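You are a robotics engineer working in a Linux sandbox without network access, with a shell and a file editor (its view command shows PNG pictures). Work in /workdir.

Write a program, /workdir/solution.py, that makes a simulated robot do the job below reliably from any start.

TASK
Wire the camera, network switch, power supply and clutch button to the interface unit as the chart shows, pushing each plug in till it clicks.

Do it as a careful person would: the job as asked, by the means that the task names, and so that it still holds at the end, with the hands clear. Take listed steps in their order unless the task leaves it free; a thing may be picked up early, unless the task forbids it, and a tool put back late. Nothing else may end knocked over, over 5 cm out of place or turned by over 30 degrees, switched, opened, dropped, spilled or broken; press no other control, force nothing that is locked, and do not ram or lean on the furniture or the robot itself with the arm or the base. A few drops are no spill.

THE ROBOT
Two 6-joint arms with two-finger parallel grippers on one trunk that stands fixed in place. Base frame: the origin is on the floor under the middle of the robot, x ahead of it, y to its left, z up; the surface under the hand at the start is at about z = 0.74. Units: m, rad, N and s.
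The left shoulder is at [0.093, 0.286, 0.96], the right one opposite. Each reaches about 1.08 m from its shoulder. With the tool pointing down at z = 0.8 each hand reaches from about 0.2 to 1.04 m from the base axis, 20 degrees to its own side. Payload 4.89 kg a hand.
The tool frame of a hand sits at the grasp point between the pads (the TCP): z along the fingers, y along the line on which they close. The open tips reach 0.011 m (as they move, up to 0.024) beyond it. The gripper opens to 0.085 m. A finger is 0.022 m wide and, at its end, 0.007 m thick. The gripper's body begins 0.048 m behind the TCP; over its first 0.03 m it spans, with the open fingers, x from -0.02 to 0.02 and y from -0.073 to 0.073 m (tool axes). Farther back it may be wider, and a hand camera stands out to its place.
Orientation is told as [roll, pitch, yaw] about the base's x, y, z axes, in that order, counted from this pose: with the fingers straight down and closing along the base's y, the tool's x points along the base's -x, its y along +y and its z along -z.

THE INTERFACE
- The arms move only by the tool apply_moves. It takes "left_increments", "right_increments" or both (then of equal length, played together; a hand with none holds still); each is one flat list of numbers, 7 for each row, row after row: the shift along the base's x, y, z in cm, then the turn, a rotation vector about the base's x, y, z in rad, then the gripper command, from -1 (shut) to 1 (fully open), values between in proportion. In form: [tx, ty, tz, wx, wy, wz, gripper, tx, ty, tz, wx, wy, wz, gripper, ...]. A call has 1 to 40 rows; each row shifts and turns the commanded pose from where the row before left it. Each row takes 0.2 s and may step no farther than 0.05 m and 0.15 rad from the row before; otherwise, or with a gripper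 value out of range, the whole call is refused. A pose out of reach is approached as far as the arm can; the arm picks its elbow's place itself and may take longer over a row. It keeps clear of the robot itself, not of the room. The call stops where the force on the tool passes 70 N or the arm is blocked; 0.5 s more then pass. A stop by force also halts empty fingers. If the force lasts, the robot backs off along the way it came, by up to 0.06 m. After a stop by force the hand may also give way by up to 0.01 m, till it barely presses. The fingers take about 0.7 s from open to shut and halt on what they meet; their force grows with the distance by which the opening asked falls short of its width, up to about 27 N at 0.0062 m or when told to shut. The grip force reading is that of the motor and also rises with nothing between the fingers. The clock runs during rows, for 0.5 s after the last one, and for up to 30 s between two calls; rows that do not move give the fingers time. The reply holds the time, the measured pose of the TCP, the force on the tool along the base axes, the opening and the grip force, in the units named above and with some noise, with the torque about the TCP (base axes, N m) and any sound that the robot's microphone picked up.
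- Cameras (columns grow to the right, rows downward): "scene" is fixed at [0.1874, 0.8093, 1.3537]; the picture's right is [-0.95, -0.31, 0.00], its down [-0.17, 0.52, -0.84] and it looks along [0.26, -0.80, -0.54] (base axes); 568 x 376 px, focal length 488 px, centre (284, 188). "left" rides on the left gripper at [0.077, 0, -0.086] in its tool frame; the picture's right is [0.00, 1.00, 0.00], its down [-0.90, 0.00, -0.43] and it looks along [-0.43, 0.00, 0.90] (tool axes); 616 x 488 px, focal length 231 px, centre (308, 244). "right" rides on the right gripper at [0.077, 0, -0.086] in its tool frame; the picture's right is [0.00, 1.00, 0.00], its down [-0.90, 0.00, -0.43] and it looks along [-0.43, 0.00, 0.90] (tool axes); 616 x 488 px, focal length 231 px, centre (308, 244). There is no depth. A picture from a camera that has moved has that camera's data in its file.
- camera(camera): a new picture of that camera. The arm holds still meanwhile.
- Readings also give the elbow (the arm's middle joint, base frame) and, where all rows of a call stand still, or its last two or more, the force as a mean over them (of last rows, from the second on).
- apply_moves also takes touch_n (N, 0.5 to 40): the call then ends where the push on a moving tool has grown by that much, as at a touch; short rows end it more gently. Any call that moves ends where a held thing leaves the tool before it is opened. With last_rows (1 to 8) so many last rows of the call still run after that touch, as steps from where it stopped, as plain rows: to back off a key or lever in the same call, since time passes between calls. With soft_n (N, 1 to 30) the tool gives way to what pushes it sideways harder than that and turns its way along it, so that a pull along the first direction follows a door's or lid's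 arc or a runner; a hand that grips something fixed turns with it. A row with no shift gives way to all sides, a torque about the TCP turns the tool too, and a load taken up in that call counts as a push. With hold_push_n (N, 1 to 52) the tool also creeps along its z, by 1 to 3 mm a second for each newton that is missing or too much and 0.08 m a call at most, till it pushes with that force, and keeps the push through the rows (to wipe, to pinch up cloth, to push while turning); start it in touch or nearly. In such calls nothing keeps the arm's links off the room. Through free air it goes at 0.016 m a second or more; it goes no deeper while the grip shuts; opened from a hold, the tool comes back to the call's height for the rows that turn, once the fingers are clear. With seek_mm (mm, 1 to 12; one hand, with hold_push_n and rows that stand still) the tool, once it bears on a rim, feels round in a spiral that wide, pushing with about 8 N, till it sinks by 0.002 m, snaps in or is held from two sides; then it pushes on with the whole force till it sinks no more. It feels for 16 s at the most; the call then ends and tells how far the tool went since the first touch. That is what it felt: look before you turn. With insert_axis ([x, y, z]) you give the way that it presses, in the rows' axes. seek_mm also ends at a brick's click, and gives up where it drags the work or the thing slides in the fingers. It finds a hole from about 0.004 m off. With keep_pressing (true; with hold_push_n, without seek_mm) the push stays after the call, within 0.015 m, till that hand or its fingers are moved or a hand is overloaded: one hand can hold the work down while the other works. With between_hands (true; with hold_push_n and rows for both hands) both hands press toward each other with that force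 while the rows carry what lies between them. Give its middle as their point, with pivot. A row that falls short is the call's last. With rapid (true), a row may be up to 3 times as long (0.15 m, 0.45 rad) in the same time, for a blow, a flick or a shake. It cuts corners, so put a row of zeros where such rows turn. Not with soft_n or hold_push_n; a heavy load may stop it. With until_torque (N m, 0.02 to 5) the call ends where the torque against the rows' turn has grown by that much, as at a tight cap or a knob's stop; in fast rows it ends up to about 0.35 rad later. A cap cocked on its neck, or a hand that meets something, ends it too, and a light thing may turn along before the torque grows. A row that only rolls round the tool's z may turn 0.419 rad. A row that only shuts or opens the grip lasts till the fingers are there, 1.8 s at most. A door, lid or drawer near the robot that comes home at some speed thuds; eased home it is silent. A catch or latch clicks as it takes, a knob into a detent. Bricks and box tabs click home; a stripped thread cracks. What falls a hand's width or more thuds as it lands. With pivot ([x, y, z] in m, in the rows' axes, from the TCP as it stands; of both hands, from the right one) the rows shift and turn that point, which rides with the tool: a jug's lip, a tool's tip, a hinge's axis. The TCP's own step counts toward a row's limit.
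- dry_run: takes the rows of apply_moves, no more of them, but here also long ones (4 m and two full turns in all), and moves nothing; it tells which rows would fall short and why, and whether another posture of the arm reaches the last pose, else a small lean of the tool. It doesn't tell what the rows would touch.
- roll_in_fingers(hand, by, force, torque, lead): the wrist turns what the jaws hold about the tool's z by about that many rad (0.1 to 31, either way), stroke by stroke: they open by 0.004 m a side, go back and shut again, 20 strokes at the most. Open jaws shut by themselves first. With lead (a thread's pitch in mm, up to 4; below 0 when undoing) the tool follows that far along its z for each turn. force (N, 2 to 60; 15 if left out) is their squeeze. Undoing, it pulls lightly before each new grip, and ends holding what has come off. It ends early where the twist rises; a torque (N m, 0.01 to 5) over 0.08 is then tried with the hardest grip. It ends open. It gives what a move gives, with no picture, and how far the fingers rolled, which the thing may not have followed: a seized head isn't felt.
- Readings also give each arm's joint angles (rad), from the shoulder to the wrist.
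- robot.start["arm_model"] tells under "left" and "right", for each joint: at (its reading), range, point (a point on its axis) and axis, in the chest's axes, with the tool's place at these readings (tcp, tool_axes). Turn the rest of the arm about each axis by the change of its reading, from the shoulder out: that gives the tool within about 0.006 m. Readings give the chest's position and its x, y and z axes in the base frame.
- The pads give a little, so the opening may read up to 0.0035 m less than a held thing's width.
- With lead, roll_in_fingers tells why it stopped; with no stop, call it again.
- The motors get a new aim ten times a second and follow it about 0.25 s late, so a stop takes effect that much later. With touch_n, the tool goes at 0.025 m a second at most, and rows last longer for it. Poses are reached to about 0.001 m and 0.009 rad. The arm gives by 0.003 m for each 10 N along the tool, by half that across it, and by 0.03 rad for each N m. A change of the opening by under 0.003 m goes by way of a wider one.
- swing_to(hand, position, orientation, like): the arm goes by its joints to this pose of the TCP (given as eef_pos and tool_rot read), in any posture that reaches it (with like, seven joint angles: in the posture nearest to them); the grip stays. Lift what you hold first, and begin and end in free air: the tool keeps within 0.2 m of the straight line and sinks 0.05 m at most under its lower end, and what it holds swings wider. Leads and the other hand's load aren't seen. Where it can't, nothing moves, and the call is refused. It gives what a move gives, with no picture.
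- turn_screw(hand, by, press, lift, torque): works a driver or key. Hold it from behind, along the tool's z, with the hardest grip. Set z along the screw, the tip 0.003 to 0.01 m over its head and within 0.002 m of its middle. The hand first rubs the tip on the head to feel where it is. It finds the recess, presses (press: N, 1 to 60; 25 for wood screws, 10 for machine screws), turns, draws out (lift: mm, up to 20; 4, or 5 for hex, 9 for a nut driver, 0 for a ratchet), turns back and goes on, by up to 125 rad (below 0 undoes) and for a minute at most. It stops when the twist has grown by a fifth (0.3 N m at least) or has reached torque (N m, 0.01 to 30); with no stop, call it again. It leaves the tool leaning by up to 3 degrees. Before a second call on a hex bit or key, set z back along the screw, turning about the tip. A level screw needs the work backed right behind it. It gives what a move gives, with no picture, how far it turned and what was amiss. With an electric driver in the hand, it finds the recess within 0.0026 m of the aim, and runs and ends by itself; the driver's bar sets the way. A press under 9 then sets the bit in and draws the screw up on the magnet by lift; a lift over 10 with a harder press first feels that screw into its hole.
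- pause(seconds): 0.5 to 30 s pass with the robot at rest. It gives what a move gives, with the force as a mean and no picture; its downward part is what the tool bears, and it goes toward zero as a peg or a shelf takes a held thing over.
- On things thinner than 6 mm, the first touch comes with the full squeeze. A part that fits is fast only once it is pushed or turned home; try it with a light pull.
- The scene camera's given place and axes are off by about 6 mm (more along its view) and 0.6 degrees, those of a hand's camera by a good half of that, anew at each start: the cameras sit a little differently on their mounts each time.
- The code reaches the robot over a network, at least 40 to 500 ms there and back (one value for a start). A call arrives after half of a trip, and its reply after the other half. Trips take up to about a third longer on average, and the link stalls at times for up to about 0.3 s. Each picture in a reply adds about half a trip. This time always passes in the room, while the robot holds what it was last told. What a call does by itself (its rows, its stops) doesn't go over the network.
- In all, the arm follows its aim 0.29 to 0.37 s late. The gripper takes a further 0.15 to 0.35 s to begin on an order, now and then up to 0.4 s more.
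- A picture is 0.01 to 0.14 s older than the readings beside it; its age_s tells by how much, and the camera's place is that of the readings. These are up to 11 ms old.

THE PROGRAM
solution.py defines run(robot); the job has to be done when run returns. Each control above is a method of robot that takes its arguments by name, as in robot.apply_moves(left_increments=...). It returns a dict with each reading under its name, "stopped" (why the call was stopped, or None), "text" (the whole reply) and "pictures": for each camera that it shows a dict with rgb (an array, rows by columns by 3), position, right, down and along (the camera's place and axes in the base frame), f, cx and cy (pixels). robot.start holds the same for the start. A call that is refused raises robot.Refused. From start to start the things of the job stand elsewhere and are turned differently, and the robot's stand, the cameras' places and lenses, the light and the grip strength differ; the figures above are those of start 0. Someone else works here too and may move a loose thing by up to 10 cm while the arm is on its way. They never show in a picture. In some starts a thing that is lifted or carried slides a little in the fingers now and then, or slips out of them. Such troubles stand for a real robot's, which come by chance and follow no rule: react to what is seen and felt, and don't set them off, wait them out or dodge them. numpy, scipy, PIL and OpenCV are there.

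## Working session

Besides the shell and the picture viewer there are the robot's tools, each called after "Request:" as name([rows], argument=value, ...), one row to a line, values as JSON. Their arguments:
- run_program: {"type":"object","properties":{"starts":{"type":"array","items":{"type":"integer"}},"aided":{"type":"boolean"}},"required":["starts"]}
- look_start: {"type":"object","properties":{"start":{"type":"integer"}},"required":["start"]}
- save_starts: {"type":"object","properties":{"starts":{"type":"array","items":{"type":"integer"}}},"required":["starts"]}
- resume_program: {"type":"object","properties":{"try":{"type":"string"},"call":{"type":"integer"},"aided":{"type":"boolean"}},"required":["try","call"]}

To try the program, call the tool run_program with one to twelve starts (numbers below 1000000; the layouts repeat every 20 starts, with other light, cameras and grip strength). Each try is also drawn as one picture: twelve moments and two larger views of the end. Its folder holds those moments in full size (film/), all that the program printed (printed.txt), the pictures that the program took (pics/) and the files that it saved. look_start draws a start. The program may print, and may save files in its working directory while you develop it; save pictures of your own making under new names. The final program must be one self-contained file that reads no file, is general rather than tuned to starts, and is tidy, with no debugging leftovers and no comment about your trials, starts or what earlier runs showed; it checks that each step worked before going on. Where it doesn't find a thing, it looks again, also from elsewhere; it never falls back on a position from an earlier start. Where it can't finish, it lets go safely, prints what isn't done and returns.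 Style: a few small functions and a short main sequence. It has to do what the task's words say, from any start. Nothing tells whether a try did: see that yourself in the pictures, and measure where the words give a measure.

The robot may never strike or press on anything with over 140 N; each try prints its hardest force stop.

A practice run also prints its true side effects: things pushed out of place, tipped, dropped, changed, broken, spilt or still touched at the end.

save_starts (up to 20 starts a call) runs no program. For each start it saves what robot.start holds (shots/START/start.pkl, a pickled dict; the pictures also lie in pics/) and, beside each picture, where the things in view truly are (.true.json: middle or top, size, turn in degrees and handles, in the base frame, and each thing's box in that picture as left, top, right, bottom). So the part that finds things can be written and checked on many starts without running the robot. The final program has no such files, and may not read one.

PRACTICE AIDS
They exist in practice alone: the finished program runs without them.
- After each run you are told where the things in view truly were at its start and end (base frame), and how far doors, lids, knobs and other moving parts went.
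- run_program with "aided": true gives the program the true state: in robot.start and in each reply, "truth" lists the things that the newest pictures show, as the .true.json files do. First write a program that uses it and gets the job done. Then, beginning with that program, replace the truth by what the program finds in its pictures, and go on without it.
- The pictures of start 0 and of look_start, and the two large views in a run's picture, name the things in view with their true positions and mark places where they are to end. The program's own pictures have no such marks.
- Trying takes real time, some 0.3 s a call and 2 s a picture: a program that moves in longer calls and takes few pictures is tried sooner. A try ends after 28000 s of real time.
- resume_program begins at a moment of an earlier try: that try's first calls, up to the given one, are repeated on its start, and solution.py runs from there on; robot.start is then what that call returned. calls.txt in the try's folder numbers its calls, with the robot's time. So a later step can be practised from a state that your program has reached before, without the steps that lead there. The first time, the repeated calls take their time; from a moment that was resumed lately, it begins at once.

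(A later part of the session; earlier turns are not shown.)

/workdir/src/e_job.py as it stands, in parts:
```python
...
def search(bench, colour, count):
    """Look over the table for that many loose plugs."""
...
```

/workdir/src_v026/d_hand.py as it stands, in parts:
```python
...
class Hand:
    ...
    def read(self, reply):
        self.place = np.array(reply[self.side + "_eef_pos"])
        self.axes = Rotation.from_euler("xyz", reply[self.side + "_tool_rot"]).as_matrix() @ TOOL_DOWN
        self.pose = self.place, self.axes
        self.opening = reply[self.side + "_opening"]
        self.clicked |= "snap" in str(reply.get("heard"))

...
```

```bash
cd /workdir && cat src/c_plugs.py; cat src/z_debug.py; cat build.sh final.sh
```

```text
# ---------------------------------------------------------------- plugs

class Plug:
    """A plug's pose: the middle of its body's front face, and its axes (ahead, left, up) as columns."""

    def __init__(self, colour, front, axes=np.eye(3)):
        self.colour, self.front, self.axes = colour, front, axes
        self.view, self.match = None, 0.0      # the view that it was fitted to, and how well, from 0 to 1
        self.ahead = axes[:, 0]
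        self.middle = front - self.ahead * BODY / 2
        self.tip = front + self.ahead * PIN[colour]
        self.yaw = np.arctan2(self.ahead[1], self.ahead[0])

    def shifted(self, change):
        """The plug moved along its own axes by change[:3] and turned about its middle by change[3:6]."""
        axes = self.axes @ turn(change[3:6])
        return Plug(self.colour, self.middle + self.axes @ change[:3] + axes[:, 0] * BODY / 2, axes)

    def carried(self, old, new):
        """The plug after a hand that holds it went from the pose `old` to `new`."""
        rotation = new[1] @ old[1].T
        return Plug(self.colour, new[0] + rotation @ (self.front - old[0]), rotation @ self.axes)

    def parts(self):
        """Corner points of the body, the strain relief, the metal end and the space of the cable."""
        ring = np.exp(2j * np.pi * np.arange(16) / 16)
        round_plug = WIDTH[self.colour] == THICK
        box = np.array([a * y + 1j * b * z for a in (-1, 1) for b in (-1, 1) for y, z in ((9, 6), (8, 7))]) / 1000
        body = ring * THICK / 2 if round_plug else box
        pin = ring * 0.003 if round_plug else box * 0.65
        shapes = (((0, body), (-BODY, body)),
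                  ((-BODY, ring * 0.004), (-BODY - RELIEF, ring * 0.0027)),
                  ((0, pin), (PIN[self.colour], pin)),
                  ((-BODY - RELIEF, ring * 0.004), (-BODY - 0.03, ring * 0.012)))
        return [self.front + np.concatenate([np.stack([x + 0 * c.real, c.real, c.imag], 1) for x, c in shape])
                @ self.axes.T for shape in shapes]


def depth_inside(corners, pixels):
    """How many pixels deep each pixel lies in the convex hull of the corners; below 0 outside it."""
    hull = corners[cv2.convexHull(np.float32(corners), returnPoints=False).ravel()]
    edges = np.roll(hull, -1, 0) - hull
    normals = edges[:, ::-1] * [-1, 1] / (np.linalg.norm(edges, axis=1, keepdims=True) + 1e-9)
    return (pixels @ normals.T - (hull * normals).sum(1)).min(1)


def outline_pixels(view, plug, cover, margin):
    """The pixels on and round the plug that nothing else may hide, and how much of each has its colour."""
    body, relief, pin, cable = (view.project(part) for part in plug.parts())
    both = np.concatenate([body, relief])
    low = np.clip(both.min(0) - margin, 0, cover.shape[::-1]).astype(int)
    high = np.clip(both.max(0) + margin + 1, 0, cover.shape[::-1]).astype(int)
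    pixels = np.mgrid[low[0]:high[0], low[1]:high[1]].reshape(2, -1).T
    depth = np.maximum(depth_inside(body, pixels), depth_inside(relief, pixels))
    hidden = ndimage.binary_dilation(view.others(plug.colour) > 0.5, iterations=2)[pixels[:, 1], pixels[:, 0]]
    hidden |= (depth_inside(cable, pixels) > 0) & (depth < 1)
    if (view.place - plug.front) @ plug.ahead > 0:
        hidden |= depth_inside(pin, pixels) > -1
    pixels = pixels[(depth > -margin) & ~hidden]
    return pixels.astype(float), cover[pixels[:, 1], pixels[:, 0]]


def fit_plug(view, plug, spread):
    """Move the plug till its outline fits the view; `spread` is how far each of its six ways may be off."""
    cover, change = view.coverage(plug.colour), np.zeros(6)

    def drawn(v):
        body, relief = (depth_inside(view.project(part), pixels) for part in plug.shifted(v).parts()[:2])
        return 0.5 + 0.5 * np.tanh(np.maximum(body, relief) / softness)

    for margin, softness in ((8, 2.0), (4, 0.9)):
        pixels, seen = outline_pixels(view, plug.shifted(change), cover, margin)
        if seen.sum() < 30:
            return plug.shifted(change)
        change = least_squares(lambda v: np.concatenate([0.6 * (drawn(v) - seen), v / spread]),
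                               change, x_scale=spread, max_nfev=15, ftol=1e-3).x
    fitted, model = plug.shifted(change), drawn(change)
    fitted.view, fitted.match = view, np.minimum(model, seen).sum() / np.maximum(model, seen).sum()
    return fitted


def plug_templates(colour):
    """Seen from above at 1 mm a pixel, pointing down the rows: weights for the lead's colour and for metal."""
    along, across = np.mgrid[-36:37, -36:37]
    across, half = abs(across), WIDTH[colour] * 500
    zones = (((abs(along) <= 14) & (across < half), 1.0),
             ((along < -16) & (along > -30) & (across < 3), 0.25),
             ((abs(along) <= 14) & (across > half + 3) & (across < half + 8), -0.5),
             ((along < -20) & (along > -28) & (across > 6) & (across < 11), -0.15),
             ((along > 19) & (along < 28) & (across < half), -0.35))
    pin = (along > 16) & (along < 15 + PIN[colour] * 1000) & (across < half - 3)
    return np.float32(sum(zone * weight / zone.sum() for zone, weight in zones)), np.float32(0.25 * pin / pin.sum())


def find_plugs(view, colour, face_x, centre, radius):
    """The plugs of this colour that lie on the table in front of the devices, within `radius` of `centre`."""
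    xs = np.arange(max(centre[0] - radius, face_x - 0.4), min(centre[0] + radius, face_x + 0.03), 0.001)
    ys = centre[1] + np.arange(-radius, radius, 0.001)
    table = grid((TABLE_Z + THICK / 2) * Z, X, xs, Y, ys)
    own, metal = view.sample(view.masks[colour], table), view.sample(view.masks["metal"], table)
    own += 0.4 * view.sample(view.others(colour), table) * ndimage.maximum_filter(own, 9)
    own[xs > face_x] = 0
    templates, scores = plug_templates(colour), []
    for degrees in range(0, 360, 10):
        kernels = (cv2.warpAffine(t, cv2.getRotationMatrix2D((36, 36), degrees, 1), t.shape) for t in templates)
        scores.append(sum(cv2.filter2D(image, -1, kernel, borderType=cv2.BORDER_CONSTANT)
                          for image, kernel in zip((own, metal), kernels)))
    best, angle, plugs = np.max(scores, 0), np.argmax(scores, 0), []
    for _ in range(4):
        i, j = np.unravel_index(best.argmax(), best.shape)
        if best[i, j] < 0.75:
            break
        axes = turn(np.radians(10 * angle[i, j]) * Z)
        plugs.append(fit_plug(view, Plug(colour, table[i, j] + axes[:, 0] * BODY / 2, axes), LYING))
        offset = (table - table[i, j]) @ axes
        best[(abs(offset[..., 0] + 0.005) < 0.033) & (abs(offset[..., 1]) < 0.012)] = 0
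    return [plug for plug in plugs if plug.match > 0.6]


def trace_cable(view, plug, length):
    """Points 6 mm apart along a plug's cable on the table, each with the heading that leads back to the plug."""
    image = np.maximum(view.strands(plug.colour), 0.5 * ndimage.maximum_filter(view.others(plug.colour), 3))
    ray = plug.front - plug.ahead * TAIL - view.place
    point, yaw = view.place + ray * (TABLE_Z + 0.003 - view.place[2]) / ray[2], plug.yaw
    bends, reach, cable = np.linspace(-1.2, 1.2, 49), np.arange(2, 16)[:, None] * 0.001, []
    for _ in range(int(length / 0.006)):
        cable.append((point, yaw))
        scores = view.sample(image, point - heading(yaw + bends)[:, None] * reach).mean(1) - 0.2 * abs(bends)
        if scores.max() < 0.3:
            break
        yaw = yaw + bends[scores.argmax()]
        point = point - 0.006 * heading(yaw)
    return cable


class Clutter:
    """What lies on the table below a camera: points of other leads, and of all that isn't seen to be bare table."""

    def __init__(self, view, colour):
        steps = np.arange(-0.4, 0.4, 0.0015)
        table = grid(np.array([*view.place[:2], TABLE_Z + 0.005]), X, steps, Y, steps)
        self.foreign = table[view.sample(view.others(colour), table) > 0.5]
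        self.things = table[view.sample(1 - view.not_table(), table) < 0.5]

    def hinders(self, grip, held_width, ahead):
        """Whether a finger would land on something, or another lead crosses up to `ahead` of the pads' middle."""
        outer, count = grip.width / 2 + FINGER_THICK + 0.0015, 0
        for points, front, inner in ((self.foreign, ahead, 0), (self.things, FINGER_HALF, held_width / 2 + 0.004)):
            along, across, _ = ((points - grip.pad) @ turn(grip.angles[0] * Z)).T
            beside = (abs(along) < FINGER_HALF + 0.002) & (abs(across) < outer)
            before = (along > 0) & (along < front) & (abs(across) < held_width / 2)
            count += ((beside | before) & (abs(across) >= inner)).sum()
        return count > 3

    def room(self, point):
        """How far the nearest other lead is from this point."""
        return np.linalg.norm(self.foreign - point, axis=1).min(initial=1)


# ==== DEBUG
import time, pickle
np.set_printoptions(precision=4, suppress=True, linewidth=200)
_LOG = open('log.txt', 'w'); _T = {'t0': time.time(), 'n': 0, 'time': 0}
def log(*a):
    print(*a, file=_LOG, flush=True)
def check(tag, plug):
    ts = [t for t in (_T.get('truth') or []) if t['name'] == plug.colour + ' plug']
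    mid = plug.front + plug.ahead * (PIN[plug.colour] - 0.04) / 2
    txt = f"  ?{tag} {plug.colour} at {np.round(mid,4)} yaw {np.degrees(plug.yaw):.0f} pitch {np.degrees(np.arcsin(plug.ahead[2])):.1f} m {plug.match:.2f}"
    if ts:
        t = min(ts, key=lambda t: np.linalg.norm(t['centre'] - mid))
        txt += f" ERR {np.round((mid - t['centre']) @ turn(plug.yaw*Z) * 1000, 1)} yaw {(np.degrees(plug.yaw) - 90 - t['yaw'] + 180) % 360 - 180:.0f} true tilt {t.get('tilt')} z {t.get('foot_top_z')}"
    log(txt)
def state(bench):
    log('STATE', _T['n'], repr(dict(sockets={k: v.round(5).tolist() for k, v in bench.sockets.items()}, mounts={k: h.mount.round(5).tolist() for k, h in bench.hands.items()}, seated=bench.seated, parked={k: h.parked for k, h in bench.hands.items()})))
def snap():
    _T['robot'].camera(camera='scene')
def restore(robot, st):
    hands = {side: Hand(robot, side) for side in ("left", "right")}
    for k, h in hands.items():
        h.mount = np.array(st['mounts'][k]); h.parked = st['parked'][k]
    bench = Bench(hands, {k: np.array(v) for k, v in st['sockets'].items()}); bench.seated = set(st['seated'])
    return bench
class _Spy:
    def __init__(s, robot):
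        s.robot = robot; s.Refused = robot.Refused
        s.start = robot.start if 'left_eef_pos' in robot.start else robot.pause(seconds=0.5)
    def __getattr__(s, name):
        def call(**kw):
            r = getattr(s.robot, name)(**kw); _T['n'] += 1
            if name == 'camera':
                t = r.get('truth'); _T['truth'] = t['things'] if isinstance(t, dict) else t
                _T['pic'] = _T.get('pic', 0) + 1
                log(f"#{_T['n']} PIC{_T['pic']} {kw['camera']}")
            elif name == 'apply_moves':
                sd = 'left' if 'left_increments' in kw else 'right'
                opts = {k: v for k, v in kw.items() if 'increments' not in k}
                notes = [l[:110] for l in r['text'].split('\n') if l.startswith(('heard', 'stopped', 'the ', sd + ' hand'))]
                log(f"#{_T['n']} t{r['time_s']:.0f}/{time.time()-_T['t0']:.0f} {sd[0]} n{len(kw[sd+'_increments'])//7}", r[sd+'_eef_pos'], r[sd+'_tool_rot'], 'F', r.get(sd+'_mean force', r[sd+'_contact_force']), 'op', r[sd+'_opening'], opts or '', *notes)
            elif name == 'dry_run' and 'short' in r['text']:
                log(f"#{_T['n']} dry", r['text'][:100].replace('would fall short', ''))
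            return r
        return call
_run = run
def run(robot):
    _T['robot'] = _Spy(robot)
    _run(_T['robot'])
def _rays(self, pixels):
    q = (pixels - self.centre) / self.f
    return q @ self.axes[:, :2].T + self.axes[:, 2]
View.rays = _rays
#!/bin/bash
cd /workdir; cat src/[a-e]_*.py src/z_debug.py $1 > solution.py; python3 -c "import ast;ast.parse(open('solution.py').read())"
#!/bin/bash
# the final program: the sources without their debugging lines
cd /workdir; cat src/[a-e]_*.py | grep -vE "^\s*(log\(|check\(|state\(|snap\(\)|grip\.note )" > solution.py
python3 -c "import ast;ast.parse(open('solution.py').read())"; awk 'length > 120 {print FILENAME": "FNR": "length}' solution.py; wc -l solution.py
```

```bash
cd /workdir && python3 tools/brief.py 028 | cut -c1-220 | head -150; ls runs | tail -30
```

```text
11 |Y: L0 L Bu27 d Pu30 ok Bd34 d Pd37 ok |B: Pu41 ok Pd45 ok |R: L Bu53 d lost58 Pu59 ok lost65 R lost71 R! Pd75 ok |G: L Pu83 ok Bd87 d Pd90 ok
22 |Y: L Bu25 d Pu28 ok Bd32 d Pd35 ok |B: Pu39 ok Pd43 ok |R: L Pu51 ok Pd55 ok |G: L Pu63 ok Pd67 ok
31 |Y: L0 L Bu27 d Pu30 ok Bd34 d Pd37 ok |B: Pu41 ok Pd45 ok |R: L Bu53 d Pu56 ok Bd60 d Pd63 ok |G: L Pu71 ok Bd75 d Pd78 ok
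42 |Y: L Bu25 d Pu28 ok Pd32 ok |B: Pu36 ok Pd40 ok |R: L Pu48 ok Pd52 ok |G: L Pu60 ok Pd64 ok
51 |Y: L0 L0 Pru25 ok Pd29 ok |B: L0 L0 Pu37 x tx tx tok Pd41 ok |R: L Pu49 ok Pd53 ok |G: L Pu61 ok Pd65 ok
71 |Y: L0 L Bu27 d Pu30 ok Bd34 d Pd37 ok |B: Pu41 ok Pd45 ok |R: L Bu53 d Pu56 ok Bd60 d Pd63 ok |G: L Pu71 ok Bd75 d Pd78 ok
82 |Y: L Bu25 d Pu28 ok Pd32 ok |B: Pu36 ok Pd40 ok |R: L Pu48 ok Pd52 ok |G: L Pu60 ok Pd64 ok
91 |Y: L0 L Bu27 d! Bd29 d Bu32 L Pu37 ok Bd41 d Pd44 ok |B: Pu48 ok Pd52 ok |R: L Bu60 d Pu63 ok lost69 R! lost75 R! lost81 R! |G: L Pu89 ok Pd93 ok |R: lost102 R! lost108 R! lost114 R0 lost122 R! lost128 R0 lost133 R0 
025_start58
025_start59
026_start100
026_start102
026_start103
026_start105
026_start107
026_start110
026_start111
026_start112
026_start114
026_start115
026_start117
026_start118
027_start62
027_start67
027_start69
027_start71
027_start72
027_start76
027_start77
027_start78
028_start11
028_start22
028_start31
028_start42
028_start51
028_start71
028_start82
028_start91
```

```bash
cd /workdir && diff src_v026/e_job.py src/e_job.py; diff src_v026/c_plugs.py src/c_plugs.py; diff src_v026/a_head.py src/a_head.py; diff src_v026/d_hand.py src/d_hand.py; cat tools/ev.sh tools/pmm.py tools/off.py tools/ed.py
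```

```text
125,128c125,130
<     """Whether a lead that is already wired runs across this plug or its half of the cable."""
<     cable = [plug.middle] + [point for point, _ in trace_cable(plug.view, plug, LENGTH[plug.colour] / 2)]
<     wired = np.max([plug.view.masks[colour] * ((colour, "device") in bench.seated) for colour in DEVICE], 0)
<     return (plug.view.sample(ndimage.maximum_filter(wired, 7), np.array([cable])) > 0.7).any()
---
>     """Whether another lead lies over this plug's half of the cable, or one that is wired runs across it."""
>     view = plug.view
>     cable = [plug.middle] + [point for point, _ in trace_cable(view, plug, LENGTH[plug.colour] / 2)]
>     wired = np.max([view.masks[colour] * ((colour, "device") in bench.seated) for colour in DEVICE], 0)
>     over = ndimage.maximum_filter(view.others(plug.colour), 3) - view.strands(plug.colour)
>     return (view.sample(np.maximum(ndimage.maximum_filter(wired, 7), over), np.array([cable])) > 0.7).any()
166,167c168,169
< def pinches(bench, clutter, point, yaw, rolls=()):
<     """The free grips on a cable that has this heading at this point."""
---
> def pinches(bench, clutter, point, yaw, thick=0.008, rolls=()):
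>     """The free grips on a lead that has this heading at this point, and is no thicker there than `thick`."""
170,171c172,173
<         grip = Grip(point, (facing, lean, roll), 0.018, depth=0.004)
<         if point[0] > bench.face_x - 0.295 and bench.allows(grip) and not clutter.hinders(grip, 0.008, 0):
---
>         grip = Grip(point, (facing, lean, roll), thick + 0.01, depth=0.004)
>         if point[0] > bench.face_x - 0.295 and bench.allows(grip) and not clutter.hinders(grip, thick, 0):
175,177c177,179
< def shifts(bench, plug):
<     """Ways to lift the plug by its cable and set it down in the open: each a grip and two paths for the hand."""
<     clutter, (middles, yaws, scores) = Clutter(plug.view, plug.colour), open_places(bench, plug, plug)
---
> def holds(bench, plug):
>     """Free grips on a plug's cable, then on its nose, with the heading there and the length from the plug's middle."""
>     clutter = Clutter(plug.view, plug.colour)
179,180c181,191
<         loose = TAIL - BODY / 2 + 0.006 * k
<         ends = (middles - loose * heading(yaws)) * [1, 1, 0] + point[2] * Z
---
>         for grip in pinches(bench, clutter, point, yaw, rolls=() if k else (0.3, -0.3, 0.5, -0.5)):
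>             yield grip, yaw, TAIL - BODY / 2 + 0.006 * k
>     for grip in pinches(bench, clutter, plug.middle + 0.012 * plug.ahead, plug.yaw, WIDTH[plug.colour]):
>         yield grip, plug.yaw, -0.012
> 
> 
> def shifts(bench, plug):
>     """Ways to lift the plug and set it down in the open: each a grip and two paths for the hand."""
>     middles, yaws, scores = open_places(bench, plug, plug)
>     for grip, yaw, loose in holds(bench, plug):
>         ends = (middles - loose * heading(yaws)) * [1, 1, 0] + grip.pad[2] * Z
182,190c193,200
<         for grip in pinches(bench, clutter, point, yaw, () if k else (0.3, -0.3, 0.5, -0.5)):
<             end = Grip(ends[best], grip.angles + [wrap(yaws[best] - yaw), 0, 0], grip.width, depth=0)
<             way, rise = heading(yaws[best]) * loose, (loose + 0.06) * Z
<             touching = end.place + 0.15 * way + (0.5 * loose + 0.01) * Z
<             path = [grip.place + rise, end.place + way + rise, touching, end.place]
<             path = bench.tethered(plug.colour, path, LENGTH[plug.colour] - loose - 0.11)
<             if bench.allows(end):
<                 grip.note = k, middles[best], yaws[best]
<                 yield grip, list(zip(path, [grip.angles] + 3 * [end.angles])), []
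---
>         end = Grip(ends[best], grip.angles + [wrap(yaws[best] - yaw), 0, 0], grip.width, depth=0)
>         way, rise = heading(yaws[best]) * loose, (loose + 0.06) * Z
>         touching = end.place + 0.15 * way + (0.5 * loose + 0.01) * Z
>         path = [grip.place + rise, end.place + way + rise, touching, end.place]
>         path = bench.tethered(plug.colour, path, LENGTH[plug.colour] - loose - 0.11)
>         if bench.allows(end):
>             grip.note = loose, middles[best], yaws[best]
>             yield grip, list(zip(path, [grip.angles] + 3 * [end.angles])), []
210c220
<     spots = [spot for spot in spots if spot[0] < 0.13 and spot[1] > 0.022]
---
>     spots = [spot for spot in spots if spot[0] < 0.13 and spot[1] > (0.022 if bench.seated else 0.014)]
435,436c445,446
< def work_on(bench, plug, key):
<     """Plug this end in, or else draw it clear; tells whether either could be tried."""
---
> def work_on(bench, plug, key, tangled):
>     """Plug this end in, or else draw it clear, a tangled lead as a whole; tells whether either could be tried."""
444c454
<         return move_lead(bench, shifts(bench, plug))
---
>         return move_lead(bench, chain(lifts(bench, plug) if tangled else (), shifts(bench, plug)))
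450,452c460,462
<     """Plug in both ends of a lead, after lifting it out from under the leads that are wired."""
<     lifted = False
<     for _ in range(ATTEMPTS):
---
>     """Plug in both ends of a lead, after lifting it out from under the wired ones; gives up where nothing avails."""
>     lifted, idle = False, 0
>     for attempt in range(ATTEMPTS):
454c464
<         if not keys:
---
>         if not keys or idle == 3:
464c474,475
<         if not any(work_on(bench, plug, key) for plug, key in zip(plugs, keys)):
---
>         tangled = len(keys) == 2 and attempt % 3 == 2
>         if not any(work_on(bench, plug, key, tangled) for plug, key in zip(plugs, keys)):
467c478
<             any(move_lead(bench, way) for way in ways)
---
>             idle += not any(move_lead(bench, way) for way in ways)
123c123
<     image = np.maximum(view.strands(plug.colour), 0.5 * view.others(plug.colour))
---
>     image = np.maximum(view.strands(plug.colour), 0.5 * ndimage.maximum_filter(view.others(plug.colour), 3))
8c8
< from itertools import islice, product
---
> from itertools import chain, islice, product
35c35
< ATTEMPTS, ROUNDS = 10, 3          # goes at one lead in a round, and rounds over all leads
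---
> ATTEMPTS, ROUNDS = 10, 4          # goes at one lead in a round, and rounds over all leads
#!/bin/bash
# events of a run
grep -E "=====|^-- |^depth|^inspect|PIC|left the tool|pop|out of reach|!!" runs/$1/log.txt | awk '/PIC/{p=$2; next} {print p, substr($0,1,115)}' | sed -e 's/array//g' -e 's/  */ /g' | sed -n "${2:-1},${3:-400}p"
"""python3 tools/pmm.py RUN cols scale start:pic ... -> v/a.png"""
import sys
sys.path.insert(0, '/workdir')
from tools.pm import pics
from PIL import Image, ImageDraw
run, cols, scale = sys.argv[1], int(sys.argv[2]), float(sys.argv[3]); ims = []
for a in sys.argv[4:]:
    s, n = a.split(':'); im = Image.open(pics(f'{run}_start{s}')[int(n.rstrip('ct')) - 1]).convert('RGB')
    im = im.crop((154, 170, 462, 414) if n.endswith('c') else (100, 40, 516, 370) if n.endswith('t') else (0, 0, *im.size))
    im = im.resize((int(616 * scale), int(488 * scale)), Image.LANCZOS); ImageDraw.Draw(im).text((4, 4), a, fill=(255, 255, 255)); ims.append(im)
w, h = ims[0].size
out = Image.new('RGB', (w * min(cols, len(ims)), h * ((len(ims) + cols - 1) // cols)))
for k, im in enumerate(ims): out.paste(im, (w * (k % cols), h * (k // cols)))
out.save('/workdir/v/a.png')
"""offline state of a run without a log: calibrates on its first pictures"""
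import sys, pickle, os
sys.path.insert(0, '/workdir')
exec(''.join(open(f'/workdir/src/{n}.py').read() for n in ('a_head', 'b_sockets', 'c_plugs', 'd_hand', 'e_job')))
from tools.pic import load
from tools.pm import pics
np.set_printoptions(precision=3, suppress=True, linewidth=200)
def log(*a): pass
def offline(run):
    P = pics(run); side = lambda k: 'left' if 'left' in P[k - 1].split('/')[-1] else 'right'
    cache = f'/tmp/cal_{run}.pkl'
    if os.path.exists(cache): sockets, mounts = pickle.load(open(cache, 'rb'))
    else:
        sockets = find_unit(View(load(P[0]), np.zeros(6))); middle = np.mean(list(sockets.values()), 0)
        mounts = {s: np.zeros(6) for s in OTHER}; views = [(side(k), View(load(P[k - 1]), np.zeros(6))) for k in range(2, 20)]
        beside = [v for _, v in views if abs(v.place[1] - middle[1]) > 0.15]
        for _ in range(4):
            known = adjust(views, sockets, mounts)
            for colour in DEVICE:
                if (colour, "device") not in known: sockets.update(find_device(beside, colour, sockets[colour, "unit"]))
        pickle.dump((sockets, mounts), open(cache, 'wb'))
    return Bench({}, sockets), lambda k: View(load(P[k - 1]), mounts[side(k)])
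def sub(path, old, new):
    path = '/workdir/src/' + path + '.py'
    s = open(path).read(); assert s.count(old) == 1, (path, old[:60], s.count(old)); open(path, 'w').write(s.replace(old, new))
def between(path, a, b, new):
    path = '/workdir/src/' + path + '.py'
    s = open(path).read(); i = s.index(a); j = s.index(b, i) if b else len(s); open(path, 'w').write(s[:i] + new + s[j:])
A, B, C, D, J = 'a_head', 'b_sockets', 'c_plugs', 'd_hand', 'e_job'
```

```bash
cd /workdir && tools/ev.sh 028_start91 1 80
```

```text
PIC20 ===== found yellow 2 of 2
PIC22 -- traced 54 33.25 [ 0.5359 -0.2608 0.743 ]
PIC22 -- no way 16
PIC24 -- traced 54 33.25 [ 0.5132 -0.2489 0.743 ]
PIC24 -- drag right [ 0.5414 -0.2982 0.743 ] [0.8392 0. 0. ] 1 4 0.05249999999999999
PIC24 -- moved True
PIC26 ===== found yellow 2 of 2
PIC27 ===== ('yellow', 'unit') BLOCKED
PIC27 -- drag right [ 0.534 -0.014 0.743] [1.449 0. 0. ] 4 0 (0.054, ([0.4851, 0.1901, 0.747 ]), np.float64(1.
PIC27 -- moved False
PIC29 ===== ('yellow', 'device') BLOCKED
PIC29 -- drag left [ 0.4666 -0.0002 0.743 ] [1.3593 0. 0. ] 4 0 (0.10200000000000001, ([0.4951, 0.1601, 0.74
PIC29 -- moved True
PIC31 ===== found yellow 2 of 2
PIC32 ===== ('yellow', 'unit') BLOCKED
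PIC34 -- traced 54 33.25 [ 0.4075 -0.0358 0.743 ]
PIC34 -- drag right [ 0.3987 -0.0801 0.743 ] [-1.1023 0. 0. ] 1 4 0.004500000000000004
PIC34 -- moved True
PIC36 ===== found yellow 2 of 2
PIC37 ===== ('yellow', 'unit') ('right', ([1.5812, 0.1 , 0. ]))
PIC39 depth [ 0.0132 -0.0002 0.0011] snap
PIC40 ===== found yellow 1 of 1
PIC41 ===== ('yellow', 'device') BLOCKED
PIC41 -- drag right [ 0.4609 -0.0102 0.743 ] [-1.1062 0. 0. ] 4 0 (0.078, ([0.4951, 0.1101, 0.747 ]), np.f
PIC41 -- moved True
PIC43 ===== found yellow 1 of 1
PIC44 ===== ('yellow', 'device') ('left', ([1.5659, 0.1 , 0. ]))
PIC46 depth [ 0.0161 0.0008 -0.0013] snap
PIC47 ===== found blue 2 of 2
PIC48 ===== ('blue', 'unit') ('right', ([2.4133, 0.1 , 0. ]))
PIC50 depth [0.0103 0.0001 0.001 ] snap
PIC51 ===== found blue 1 of 1
PIC52 ===== ('blue', 'device') ('left', ([1.8845, 0.32 , 0. ]))
PIC54 depth [ 0.0096 -0. -0.0002] snap
PIC55 ===== found red 2 of 2
PIC57 -- traced 55 33.75 [0.3664 0.2032 0.743 ]
PIC57 -- drag left [0.394 0.2474 0.743 ] [-0.6149 0. 0. ] 1 4 0.0345
PIC57 -- moved True
PIC59 ===== found red 2 of 2
PIC60 ===== ('red', 'unit') BLOCKED
PIC60 -- drag left [0.5115 0.1565 0.743 ] [-1.0728 0. 0. ] 4 0 (0.17400000000000002, ([ 0.5651, -0.0899, 0
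PIC60 -- moved True
PIC62 ===== found red 2 of 2
PIC63 ===== ('red', 'unit') ('right', ([-1.6381, 0.1 , 0. ]))
PIC65 depth [ 0.01 -0.0004 0.001 ] snap
PIC69 ===== found red 0 of 1
PIC70 -- traced from socket 37 (([0.4727, 0.0244, 0.743 ]), np.float64(-1.7508965462854473))
PIC70 -- drag right [0.4727 0.0244 0.743 ] [1.3907 0. 0. ] 3 0 36
PIC70 -- moved False
PIC75 ===== found red 0 of 1
PIC76 -- traced from socket 37 (([ 0.4446, -0.0436, 0.743 ]), np.float64(-1.1473158035637772))
PIC76 -- drag right [ 0.4446 -0.0436 0.743 ] [-1.1473 0. 0. ] 3 0 36
PIC76 -- moved False
PIC81 ===== found red 0 of 1
PIC82 -- traced from socket 37 (([ 0.4432, -0.0464, 0.743 ]), np.float64(-1.048530557774568))
PIC82 -- drag right [ 0.4684 -0.071 0.743 ] [-0.3985 0. 0. ] 3 0 30
PIC82 -- moved False
PIC84 ===== found green 2 of 2
PIC86 -- traced 65 43.5 [0.5714 0.2393 0.743 ]
PIC86 -- drag left [0.5799 0.2507 0.743 ] [-1.5465 0. 0. ] 1 4 0.04500000000000001
PIC86 -- moved True
PIC88 ===== found green 2 of 2
PIC89 ===== ('green', 'unit') ('left', ([-1.9647, 0.1 , 0. ]))
PIC91 depth [0.0155 0.0001 0.0015] snap
PIC92 ===== found green 1 of 1
PIC93 ===== ('green', 'device') ('right', ([-1.3764, 0.1 , 0. ]))
PIC95 depth [0.0171 0.0003 0.0003] snap
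PIC96 inspect ('green', 'device') 0.87 [ 1.0376 0.3602 -0.0061]
PIC97 inspect ('yellow', 'unit') 0.89 [-0.2671 0.54 0.0115]
PIC97 inspect ('green', 'unit') 0.87 [1.1668 0.1725 0.0022]
PIC97 inspect ('red', 'unit') 0.9 [-0.7416 -0.0674 0.0008]
PIC97 inspect ('blue', 'unit') 0.87 [0.8053 0.6726 0.0106]
PIC98 inspect ('blue', 'device') 0.86 [-0.0747 1.0112 0.0177]
PIC98 inspect ('yellow', 'device') 0.89 [-0.6071 0.1359 0.0035]
PIC102 ===== found red 0 of 1
PIC103 -- traced from socket 37 (([ 0.4443, -0.0553, 0.743 ]), np.float64(-1.1481497978896003))
PIC103 -- drag right [ 0.4796 -0.0845 0.743 ] [-0.1981 0. 0. ] 3 0 28
PIC103 -- moved False
PIC108 ===== found red 0 of 1
PIC109 -- traced from socket 37 (([ 0.4447, -0.0547, 0.743 ]), np.float64(-1.1483235339479045))
```

```bash
cd /workdir && python3 tools/pmm.py 028 3 0.8 91:20 91:51 91:53 91:56 91:57 91:58 91:60 91:61 91:62
```

```text
(no output)
```

View /workdir/v/a.png

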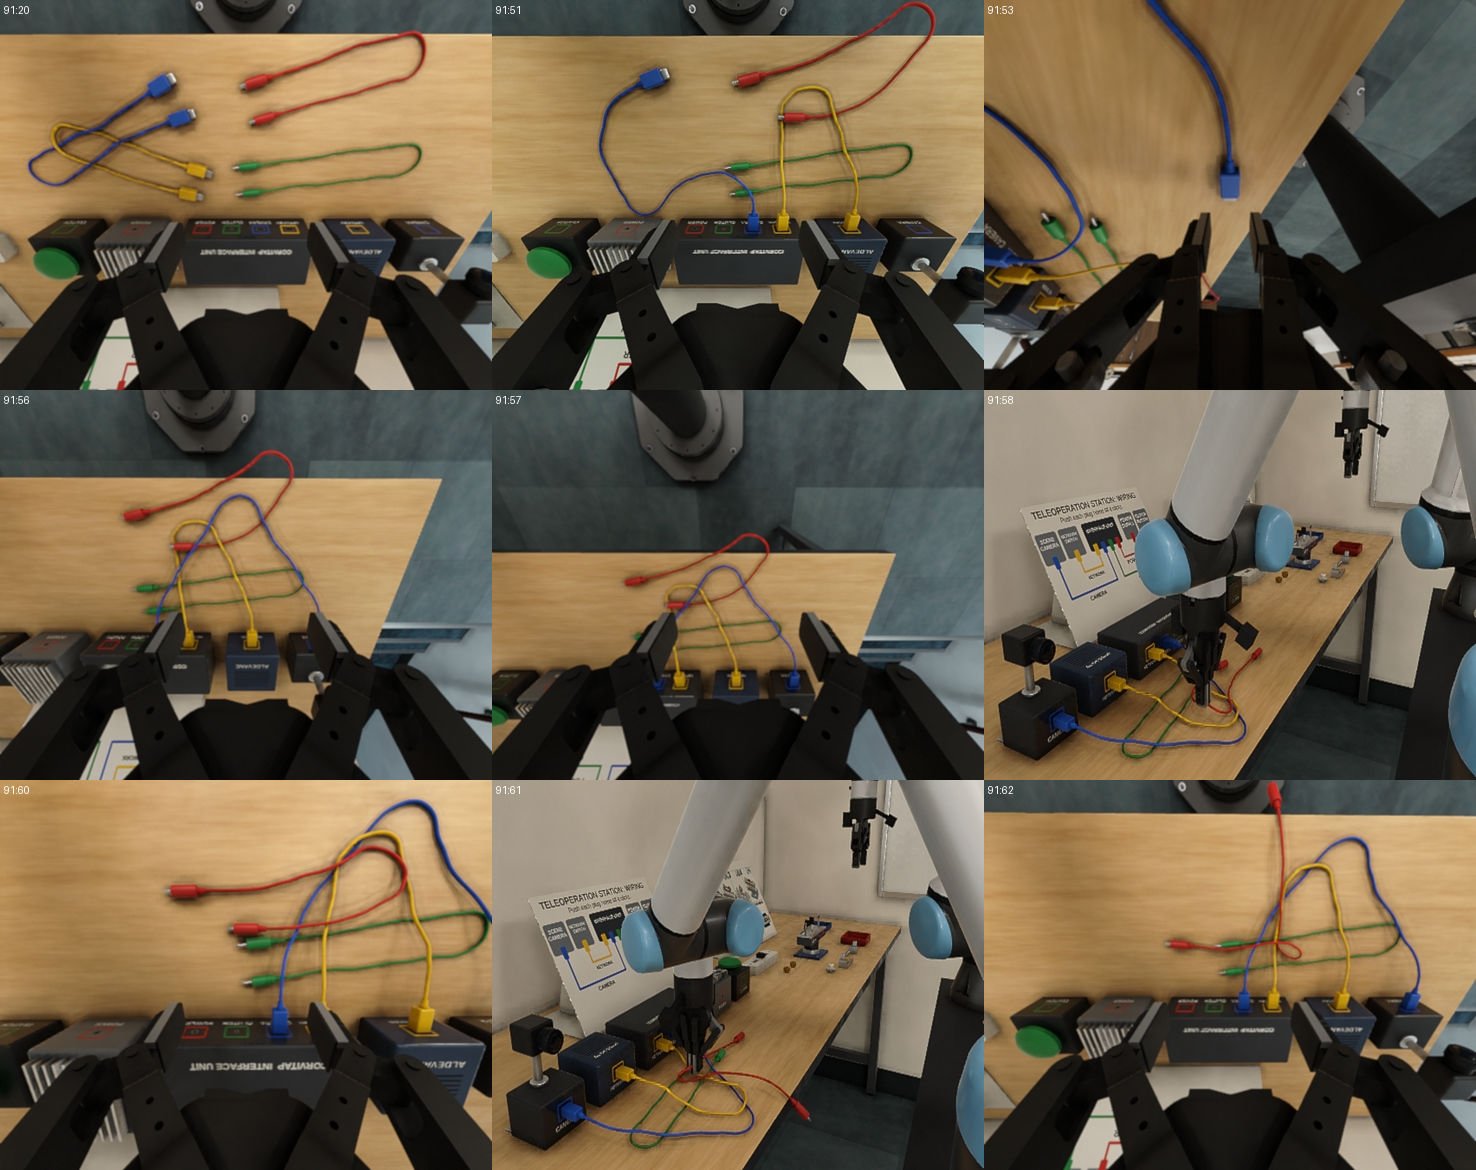

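```bash
cd /workdir && python3 tools/pmm.py 028 3 0.8 91:66 91:70 91:71 91:76 91:77 91:82 11:66 11:67 11:72 && grep -n -A14 "traced from socket" runs/028_start91/log.txt | head -60 | cut -c1-200
```

```text
493:-- traced from socket 37 (array([0.4727, 0.0244, 0.743 ]), np.float64(-1.7508965462854473))
494--- drag right [0.4727 0.0244 0.743 ] [1.3907 0.     0.    ] 3 0 36
495-#356 t731/1120 r n13 [0.4727, 0.0248, 0.8995] [-0.003, 0.007, 1.391] F [-0.7, -0.3, 0.0] op 0.0178 
496-#357 t733/1121 r n8 [0.4719, 0.0245, 0.7833] [-0.002, 0.005, 1.39] F [0.3, 0.2, 1.0] op 0.0178 
497-#358 t734/1122 r n1 [0.473, 0.025, 0.7846] [-0.002, 0.005, 1.39] F [-0.7, -0.5, -0.6] op 0.0178 
498-#359 t737/1124 r n9 [0.4725, 0.0248, 0.7642] [-0.002, 0.005, 1.39] F [-0.4, 0.2, 0.0] op 0.0178 {'touch_n': 4} stopped in row 9 (right hand): the force on the tool changed by as much as was asked;
499-#360 t738/1126 r n2 [0.4725, 0.0248, 0.7642] [-0.002, 0.005, 1.39] F [-0.12, -0.05, 0.16] op 0.0015 
500-#361 t739/1129 r n2 [0.4728, 0.025, 0.7824] [-0.002, 0.005, 1.39] F [0.3, -0.6, -0.2] op 0.0015 
501-#362 t748/1141 r n40 [0.5017, -0.1387, 0.8899] [0.004, -0.004, 1.39] F [0.9, 0.8, -1.8] op 0.0015 {'touch_n': 4}
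502-#363 t750/1145 r n40 [0.5052, -0.1547, 0.8992] [0.003, -0.004, 1.391] F [1.9, 2.8, -1.6] op 0.0015 {'touch_n': 4} stopped in row 6 (right hand): the force on the tool changed by as much as was ask
503-#364 t753/1150 r n14 [0.4717, 0.0232, 0.8048] [-0.004, -0.002, 1.389] F [1.0, -0.2, 0.0] op 0.0015 
504--- moved False
505-#365 PIC71 scene
506-#366 t755/1154 r n2 [0.4719, 0.0231, 0.8045] [-0.002, -0.002, 1.389] F [-0.2, -0.09, 0.09] op 0.0176 
507-#367 t757/1156 r n4 [0.4713, 0.0226, 0.8536] [-0.004, 0.0, 1.389] F [0.2, 0.7, 0.9] op 0.0176 
--
523:-- traced from socket 37 (array([ 0.4446, -0.0436,  0.743 ]), np.float64(-1.1473158035637772))
524--- drag right [ 0.4446 -0.0436  0.743 ] [-1.1473  0.      0.    ] 3 0 36
525-#382 t797/1195 r n11 [0.4427, -0.0442, 0.9016] [-0.005, -0.002, -1.15] F [0.5, -0.2, -0.1] op 0.0175 
526-#383 t799/1197 r n8 [0.4422, -0.0438, 0.7874] [-0.007, -0.002, -1.148] F [0.1, 0.1, -1.0] op 0.0175 
527-#384 t800/1198 r n1 [0.4445, -0.0439, 0.7845] [-0.007, -0.002, -1.148] F [0.4, -0.4, -0.2] op 0.0175 
528-#385 t803/1199 r n9 [0.4443, -0.0439, 0.7644] [-0.007, 0.0, -1.148] F [-0.9, 1.2, -0.6] op 0.0175 {'touch_n': 4} stopped in row 9 (right hand): the force on the tool changed by as much as was aske
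529-#386 t804/1201 r n2 [0.4443, -0.0439, 0.7643] [-0.005, 0.0, -1.148] F [-0.11, -0.1, -0.17] op 0.0 
530--- moved False
531-#387 PIC77 scene
532-#388 t806/1204 r n2 [0.4443, -0.0439, 0.7644] [-0.005, 0.0, -1.148] F [-0.12, 0.17, -0.01] op 0.018 
533-#389 t808/1206 r n4 [0.4453, -0.0436, 0.8135] [-0.005, 0.0, -1.148] F [-0.1, -0.3, 0.7] op 0.018 
534-#390 t809/1207 r n3 [0.4361, -0.0436, 0.8994] [-0.005, 0.0, -1.148] F [0.8, 0.2, -0.7] op 0.018 
535-STATE 390 {'sockets': {('red', 'unit'): [0.66511, -0.07782, 0.78005], ('green', 'unit'): [0.66498, -0.02589, 0.78017], ('blue', 'unit'): [0.665, 0.02608, 0.78017], ('yellow', 'unit'): [0.66533, 0.
536-#391 t812/1209 r n13 [0.5458, 0.0004, 0.9587] [0.003, 0.0, 0.0] F [-0.06, 0.19, 0.28] op 0.0852 
537-#392 PIC78 right
--
549:-- traced from socket 37 (array([ 0.4432, -0.0464,  0.743 ]), np.float64(-1.048530557774568))
550--- drag right [ 0.4684 -0.071   0.743 ] [-0.3985  0.      0.    ] 3 0 30
551-#404 t846/1243 r n4 [0.4661, -0.07, 0.8993] [0.005, -0.005, -0.398] F [0.1, -0.2, 0.1] op 0.0191 
552-#405 t848/1245 r n8 [0.4675, -0.0716, 0.7848] [0.004, -0.004, -0.396] F [0.2, -0.2, 0.5] op 0.0191 
553-#406 t851/1247 r n9 [0.4689, -0.0708, 0.7641] [0.004, -0.004, -0.396] F [-0.3, -1.0, 0.6] op 0.0191 {'touch_n': 4} stopped in row 9 (right hand): the force on the tool changed by as much as was as
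554-#407 t853/1249 r n2 [0.4688, -0.0708, 0.7641] [0.006, -0.004, -0.396] F [-0.16, -0.07, 0.1] op 0.0001 
555--- moved False
556-#408 PIC83 scene
557-#409 t854/1252 r n2 [0.4689, -0.0708, 0.7642] [0.006, -0.004, -0.396] F [0.18, -0.03, 0.05] op 0.0178 
558-#410 t856/1253 r n4 [0.4682, -0.0713, 0.8141] [0.006, -0.004, -0.396] F [-0.4, 0.5, 0.0] op 0.0178 
559-#411 t857/1254 r n3 [0.4588, -0.0722, 0.8993] [0.006, -0.006, -0.396] F [0.9, -0.2, 0.0] op 0.0178 
560-STATE 411 {'sockets': {('red', 'unit'): [0.66511, -0.07782, 0.78005], ('green', 'unit'): [0.66498, -0.02589, 0.78017], ('blue', 'unit'): [0.665, 0.02608, 0.78017], ('yellow', 'unit'): [0.66533, 0.
561-#412 t859/1255 r n6 [0.5451, -0.0002, 0.9597] [0.002, 0.007, -0.003] F [0.1, 0.23, 0.7] op 0.0853 
562-#413 PIC84 right
563-  ?survey green at [0.6088 0.0078 0.747 ] yaw -83 pitch -0.0 m 0.89 ERR [-0.9 -0.1  0. ] yaw 0 true tilt 90 z [0.74, 0.754]
--
695:-- traced from socket 37 (array([ 0.4443, -0.0553,  0.743 ]), np.float64(-1.1481497978896003))
696--- drag right [ 0.4796 -0.0845  0.743 ] [-0.1981  0.      0.    ] 3 0 28
697-#504 t1069/1534 r n3 [0.4804, -0.0836, 0.9001] [-0.004, 0.009, -0.199] F [-0.7, 0.3, 0.6] op 0.018 
698-#505 t1071/1537 r n8 [0.4801, -0.0838, 0.7838] [-0.004, 0.009, -0.199] F [0.1, -1.0, -0.1] op 0.018 
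699-#506 t1074/1541 r n9 [0.4791, -0.0841, 0.7644] [-0.004, 0.009, -0.199] F [0.5, 0.1, 0.1] op 0.0174 {'touch_n': 4} stopped in row 9 (right hand): the force on the tool changed by as much as was ask
700-#507 t1075/1545 r n2 [0.4791, -0.0841, 0.7643] [-0.004, 0.009, -0.199] F [0.04, 0.15, 0.1] op 0.0001 
701--- moved False
702-#508 PIC104 scene
703-#509 t1077/1550 r n2 [0.4791, -0.0841, 0.7644] [-0.004, 0.009, -0.199] F [0.0, -0.2, -0.13] op 0.0184 
704-#510 t1078/1552 r n4 [0.4796, -0.084, 0.813] [-0.002, 0.007, -0.199] F [-0.1, -0.1, 0.1] op 0.0184 
705-#511 t1080/1553 r n3 [0.4702, -0.0823, 0.9006] [-0.002, 0.007, -0.199] F [0.1, 0.7, 0.6] op 0.0184 
706-STATE 511 {'sockets': {('red', 'unit'): [0.66511, -0.07782, 0.78005], ('green', 'unit'): [0.66498, -0.02589, 0.78017], ('blue', 'unit'): [0.665, 0.02608, 0.78017], ('yellow', 'unit'): [0.66533, 0.
```

View /workdir/v/a.png

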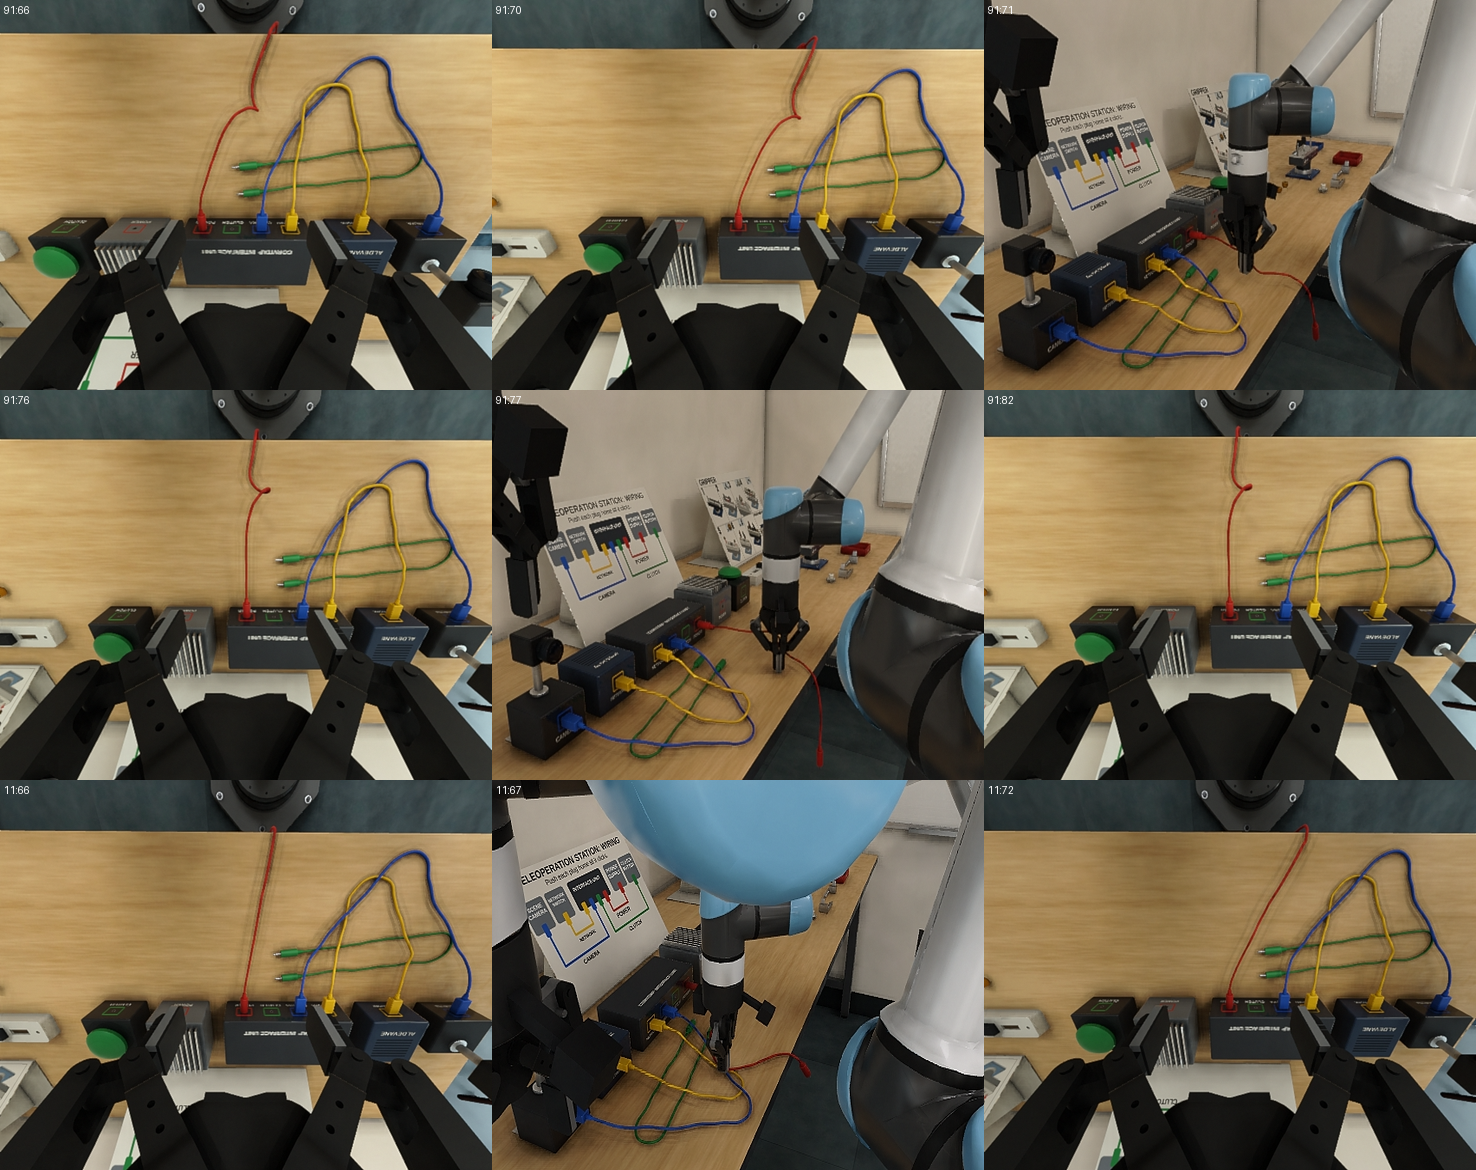

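```bash
cd /workdir && ls exp tools; cat exp/stress2.py; cat > tools/pinchstat.py <<'E'
import glob, re, sys
for f in sorted(glob.glob('/workdir/runs/02[1-9]_*/log.txt') + glob.glob('/workdir/runs/03*/log.txt')):
    L = open(f).read().split('\n'); need = None
    for i, l in enumerate(L):
        m = re.match(r'===== found (\w+) (\d) of (\d)', l)
        if m: need = m.groups()
        if l.startswith('-- drag'):
            j = next(k for k in range(i, len(L)) if L[k].startswith('-- moved'))
            ops = [float(x) for s in L[i:j] for x in re.findall(r'op ([\d.]+)', s)]
            nxt = next((s for s in L[j:] if s.startswith('===== found')), '')
            kind = 'lift' if re.search(r'\] 1 4', l) else 'shift' if re.search(r'\] 4 0', l) else 'reel'
            note = re.search(r'\] \d \d \(?(-?[\d.]+)', l)
            v = float(note.group(1)) if note else -9
            if kind == 'shift' and v >= 1 or (kind == 'shift' and v == 0): v = 0.03 + 0.006 * v
            if (kind == 'shift' and v > 0.085) or 'False' in L[j]:
                print(f.split('/')[-2], need, kind, round(v, 3), L[j][9:], 'minop', min(ops), '->', nxt[12:])
E
python3 tools/pinchstat.py
```

```text
exp:
r0.py
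reach.py
stress.py
stress2.py

tools:
base.py
brief.py
dbg.py
ed.py
ev.sh
held.py
ins.sh
mont.py
off.py
pic.py
pm.py
pmm.py
res.sh
sheet.py
stack.py
t_buried.py
t_col.py
t_col2.py
t_hind.py
t_lens.py
t_loc.py
t_plug.py
t_shift.py
t_sock.py
t_trace.py


# ==== STRESS: force lifts and nose shifts
_holds, _work_on, _choose = holds, work_on, choose_grip
_S = {'done': set(), 'force': False}
def holds(bench, plug):
    hs = list(_holds(bench, plug))
    return sorted(hs, key=lambda h: h[2] > 0) if _S['force'] else hs
def choose_grip(bench, plug, key):
    return None if _S['force'] else _choose(bench, plug, key)
def work_on(bench, plug, key, tangled):
    colour = key[0]; both = not any(k[0] == colour for k in bench.seated)
    if both and colour in ('yellow', 'blue') and (colour, 'lift') not in _S['done']:
        _S['done'].add((colour, 'lift')); _S['force'] = tangled = True
    elif (colour, both) not in _S['done'] and (colour, both) in (('yellow', False), ('blue', True), ('red', True), ('green', False)):
        _S['done'].add((colour, both)); _S['force'] = True
    try:
        return _work_on(bench, plug, key, tangled)
    finally:
        _S['force'] = False
021_start32 ('yellow', '2', '2') shift 0.03 False minop 0.0 -> yellow 1 of 1
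021_start32 ('yellow', '1', '1') shift 0.09 True minop 0.0025 -> yellow 1 of 1
021_start32 ('yellow', '1', '1') shift 0.174 True minop 0.0018 -> yellow 1 of 1
021_start32 ('yellow', '1', '1') reel 50.0 False minop 0.0185 -> yellow 1 of 1
021_start32 ('yellow', '1', '1') reel 32.0 False minop 0.018 -> yellow 1 of 1
021_start32 ('yellow', '1', '1') reel 52.0 False minop 0.0176 -> yellow 1 of 1
021_start32 ('yellow', '1', '1') reel 50.0 False minop 0.0184 -> yellow 1 of 1
021_start32 ('yellow', '1', '1') shift 0.09 True minop 0.003 -> yellow 1 of 1
021_start36 ('yellow', '2', '2') shift 0.102 True minop 0.0028 -> yellow 2 of 2
021_start36 ('yellow', '2', '2') shift 0.09 True minop 0.0031 -> yellow 2 of 2
023_start36 ('yellow', '1', '1') shift 0.102 True minop 0.0031 -> yellow 1 of 1
024_start12 ('yellow', '1', '1') shift 0.03 False minop 0.018 -> yellow 1 of 1
025_start40 ('yellow', '1', '1') shift 0.138 True minop 0.0036 -> yellow 1 of 1
025_start49 ('yellow', '1', '1') shift 0.03 False minop 0.018 -> yellow 1 of 1
027_start78 ('blue', '2', '2') shift -0.012 False minop 0.0001 -> blue 1 of 1
028_start11 ('yellow', '1', '1') shift 0.114 True minop 0.0031 -> yellow 1 of 1
028_start11 ('red', '2', '2') shift 0.138 True minop 0.0025 -> red 1 of 2
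028_start11 ('red', '0', '1') reel 44.0 False minop 0.0025 -> red 1 of 1
028_start31 ('yellow', '1', '1') shift 0.114 True minop 0.0037 -> yellow 1 of 1
028_start31 ('red', '2', '2') shift 0.114 True minop 0.0029 -> red 2 of 2
028_start71 ('yellow', '1', '1') shift 0.114 True minop 0.0032 -> yellow 1 of 1
028_start71 ('red', '2', '2') shift 0.114 True minop 0.0027 -> red 2 of 2
028_start91 ('yellow', '2', '2') shift 0.054 False minop 0.0175 -> yellow 2 of 2
028_start91 ('yellow', '2', '2') shift 0.102 True minop 0.0024 -> yellow 2 of 2
028_start91 ('red', '2', '2') shift 0.174 True minop 0.0022 -> red 2 of 2
028_start91 ('red', '0', '1') reel 36.0 False minop 0.0015 -> red 0 of 1
028_start91 ('red', '0', '1') reel 36.0 False minop 0.0 -> red 0 of 1
028_start91 ('red', '0', '1') reel 30.0 False minop 0.0001 -> green 2 of 2
028_start91 ('red', '0', '1') reel 28.0 False minop 0.0001 -> red 0 of 1
028_start91 ('red', '0', '1') reel 26.0 False minop 0.0002 -> red 0 of 1
028_start91 ('red', '0', '1') reel 36.0 False minop 0.0003 -> red 0 of 1
```

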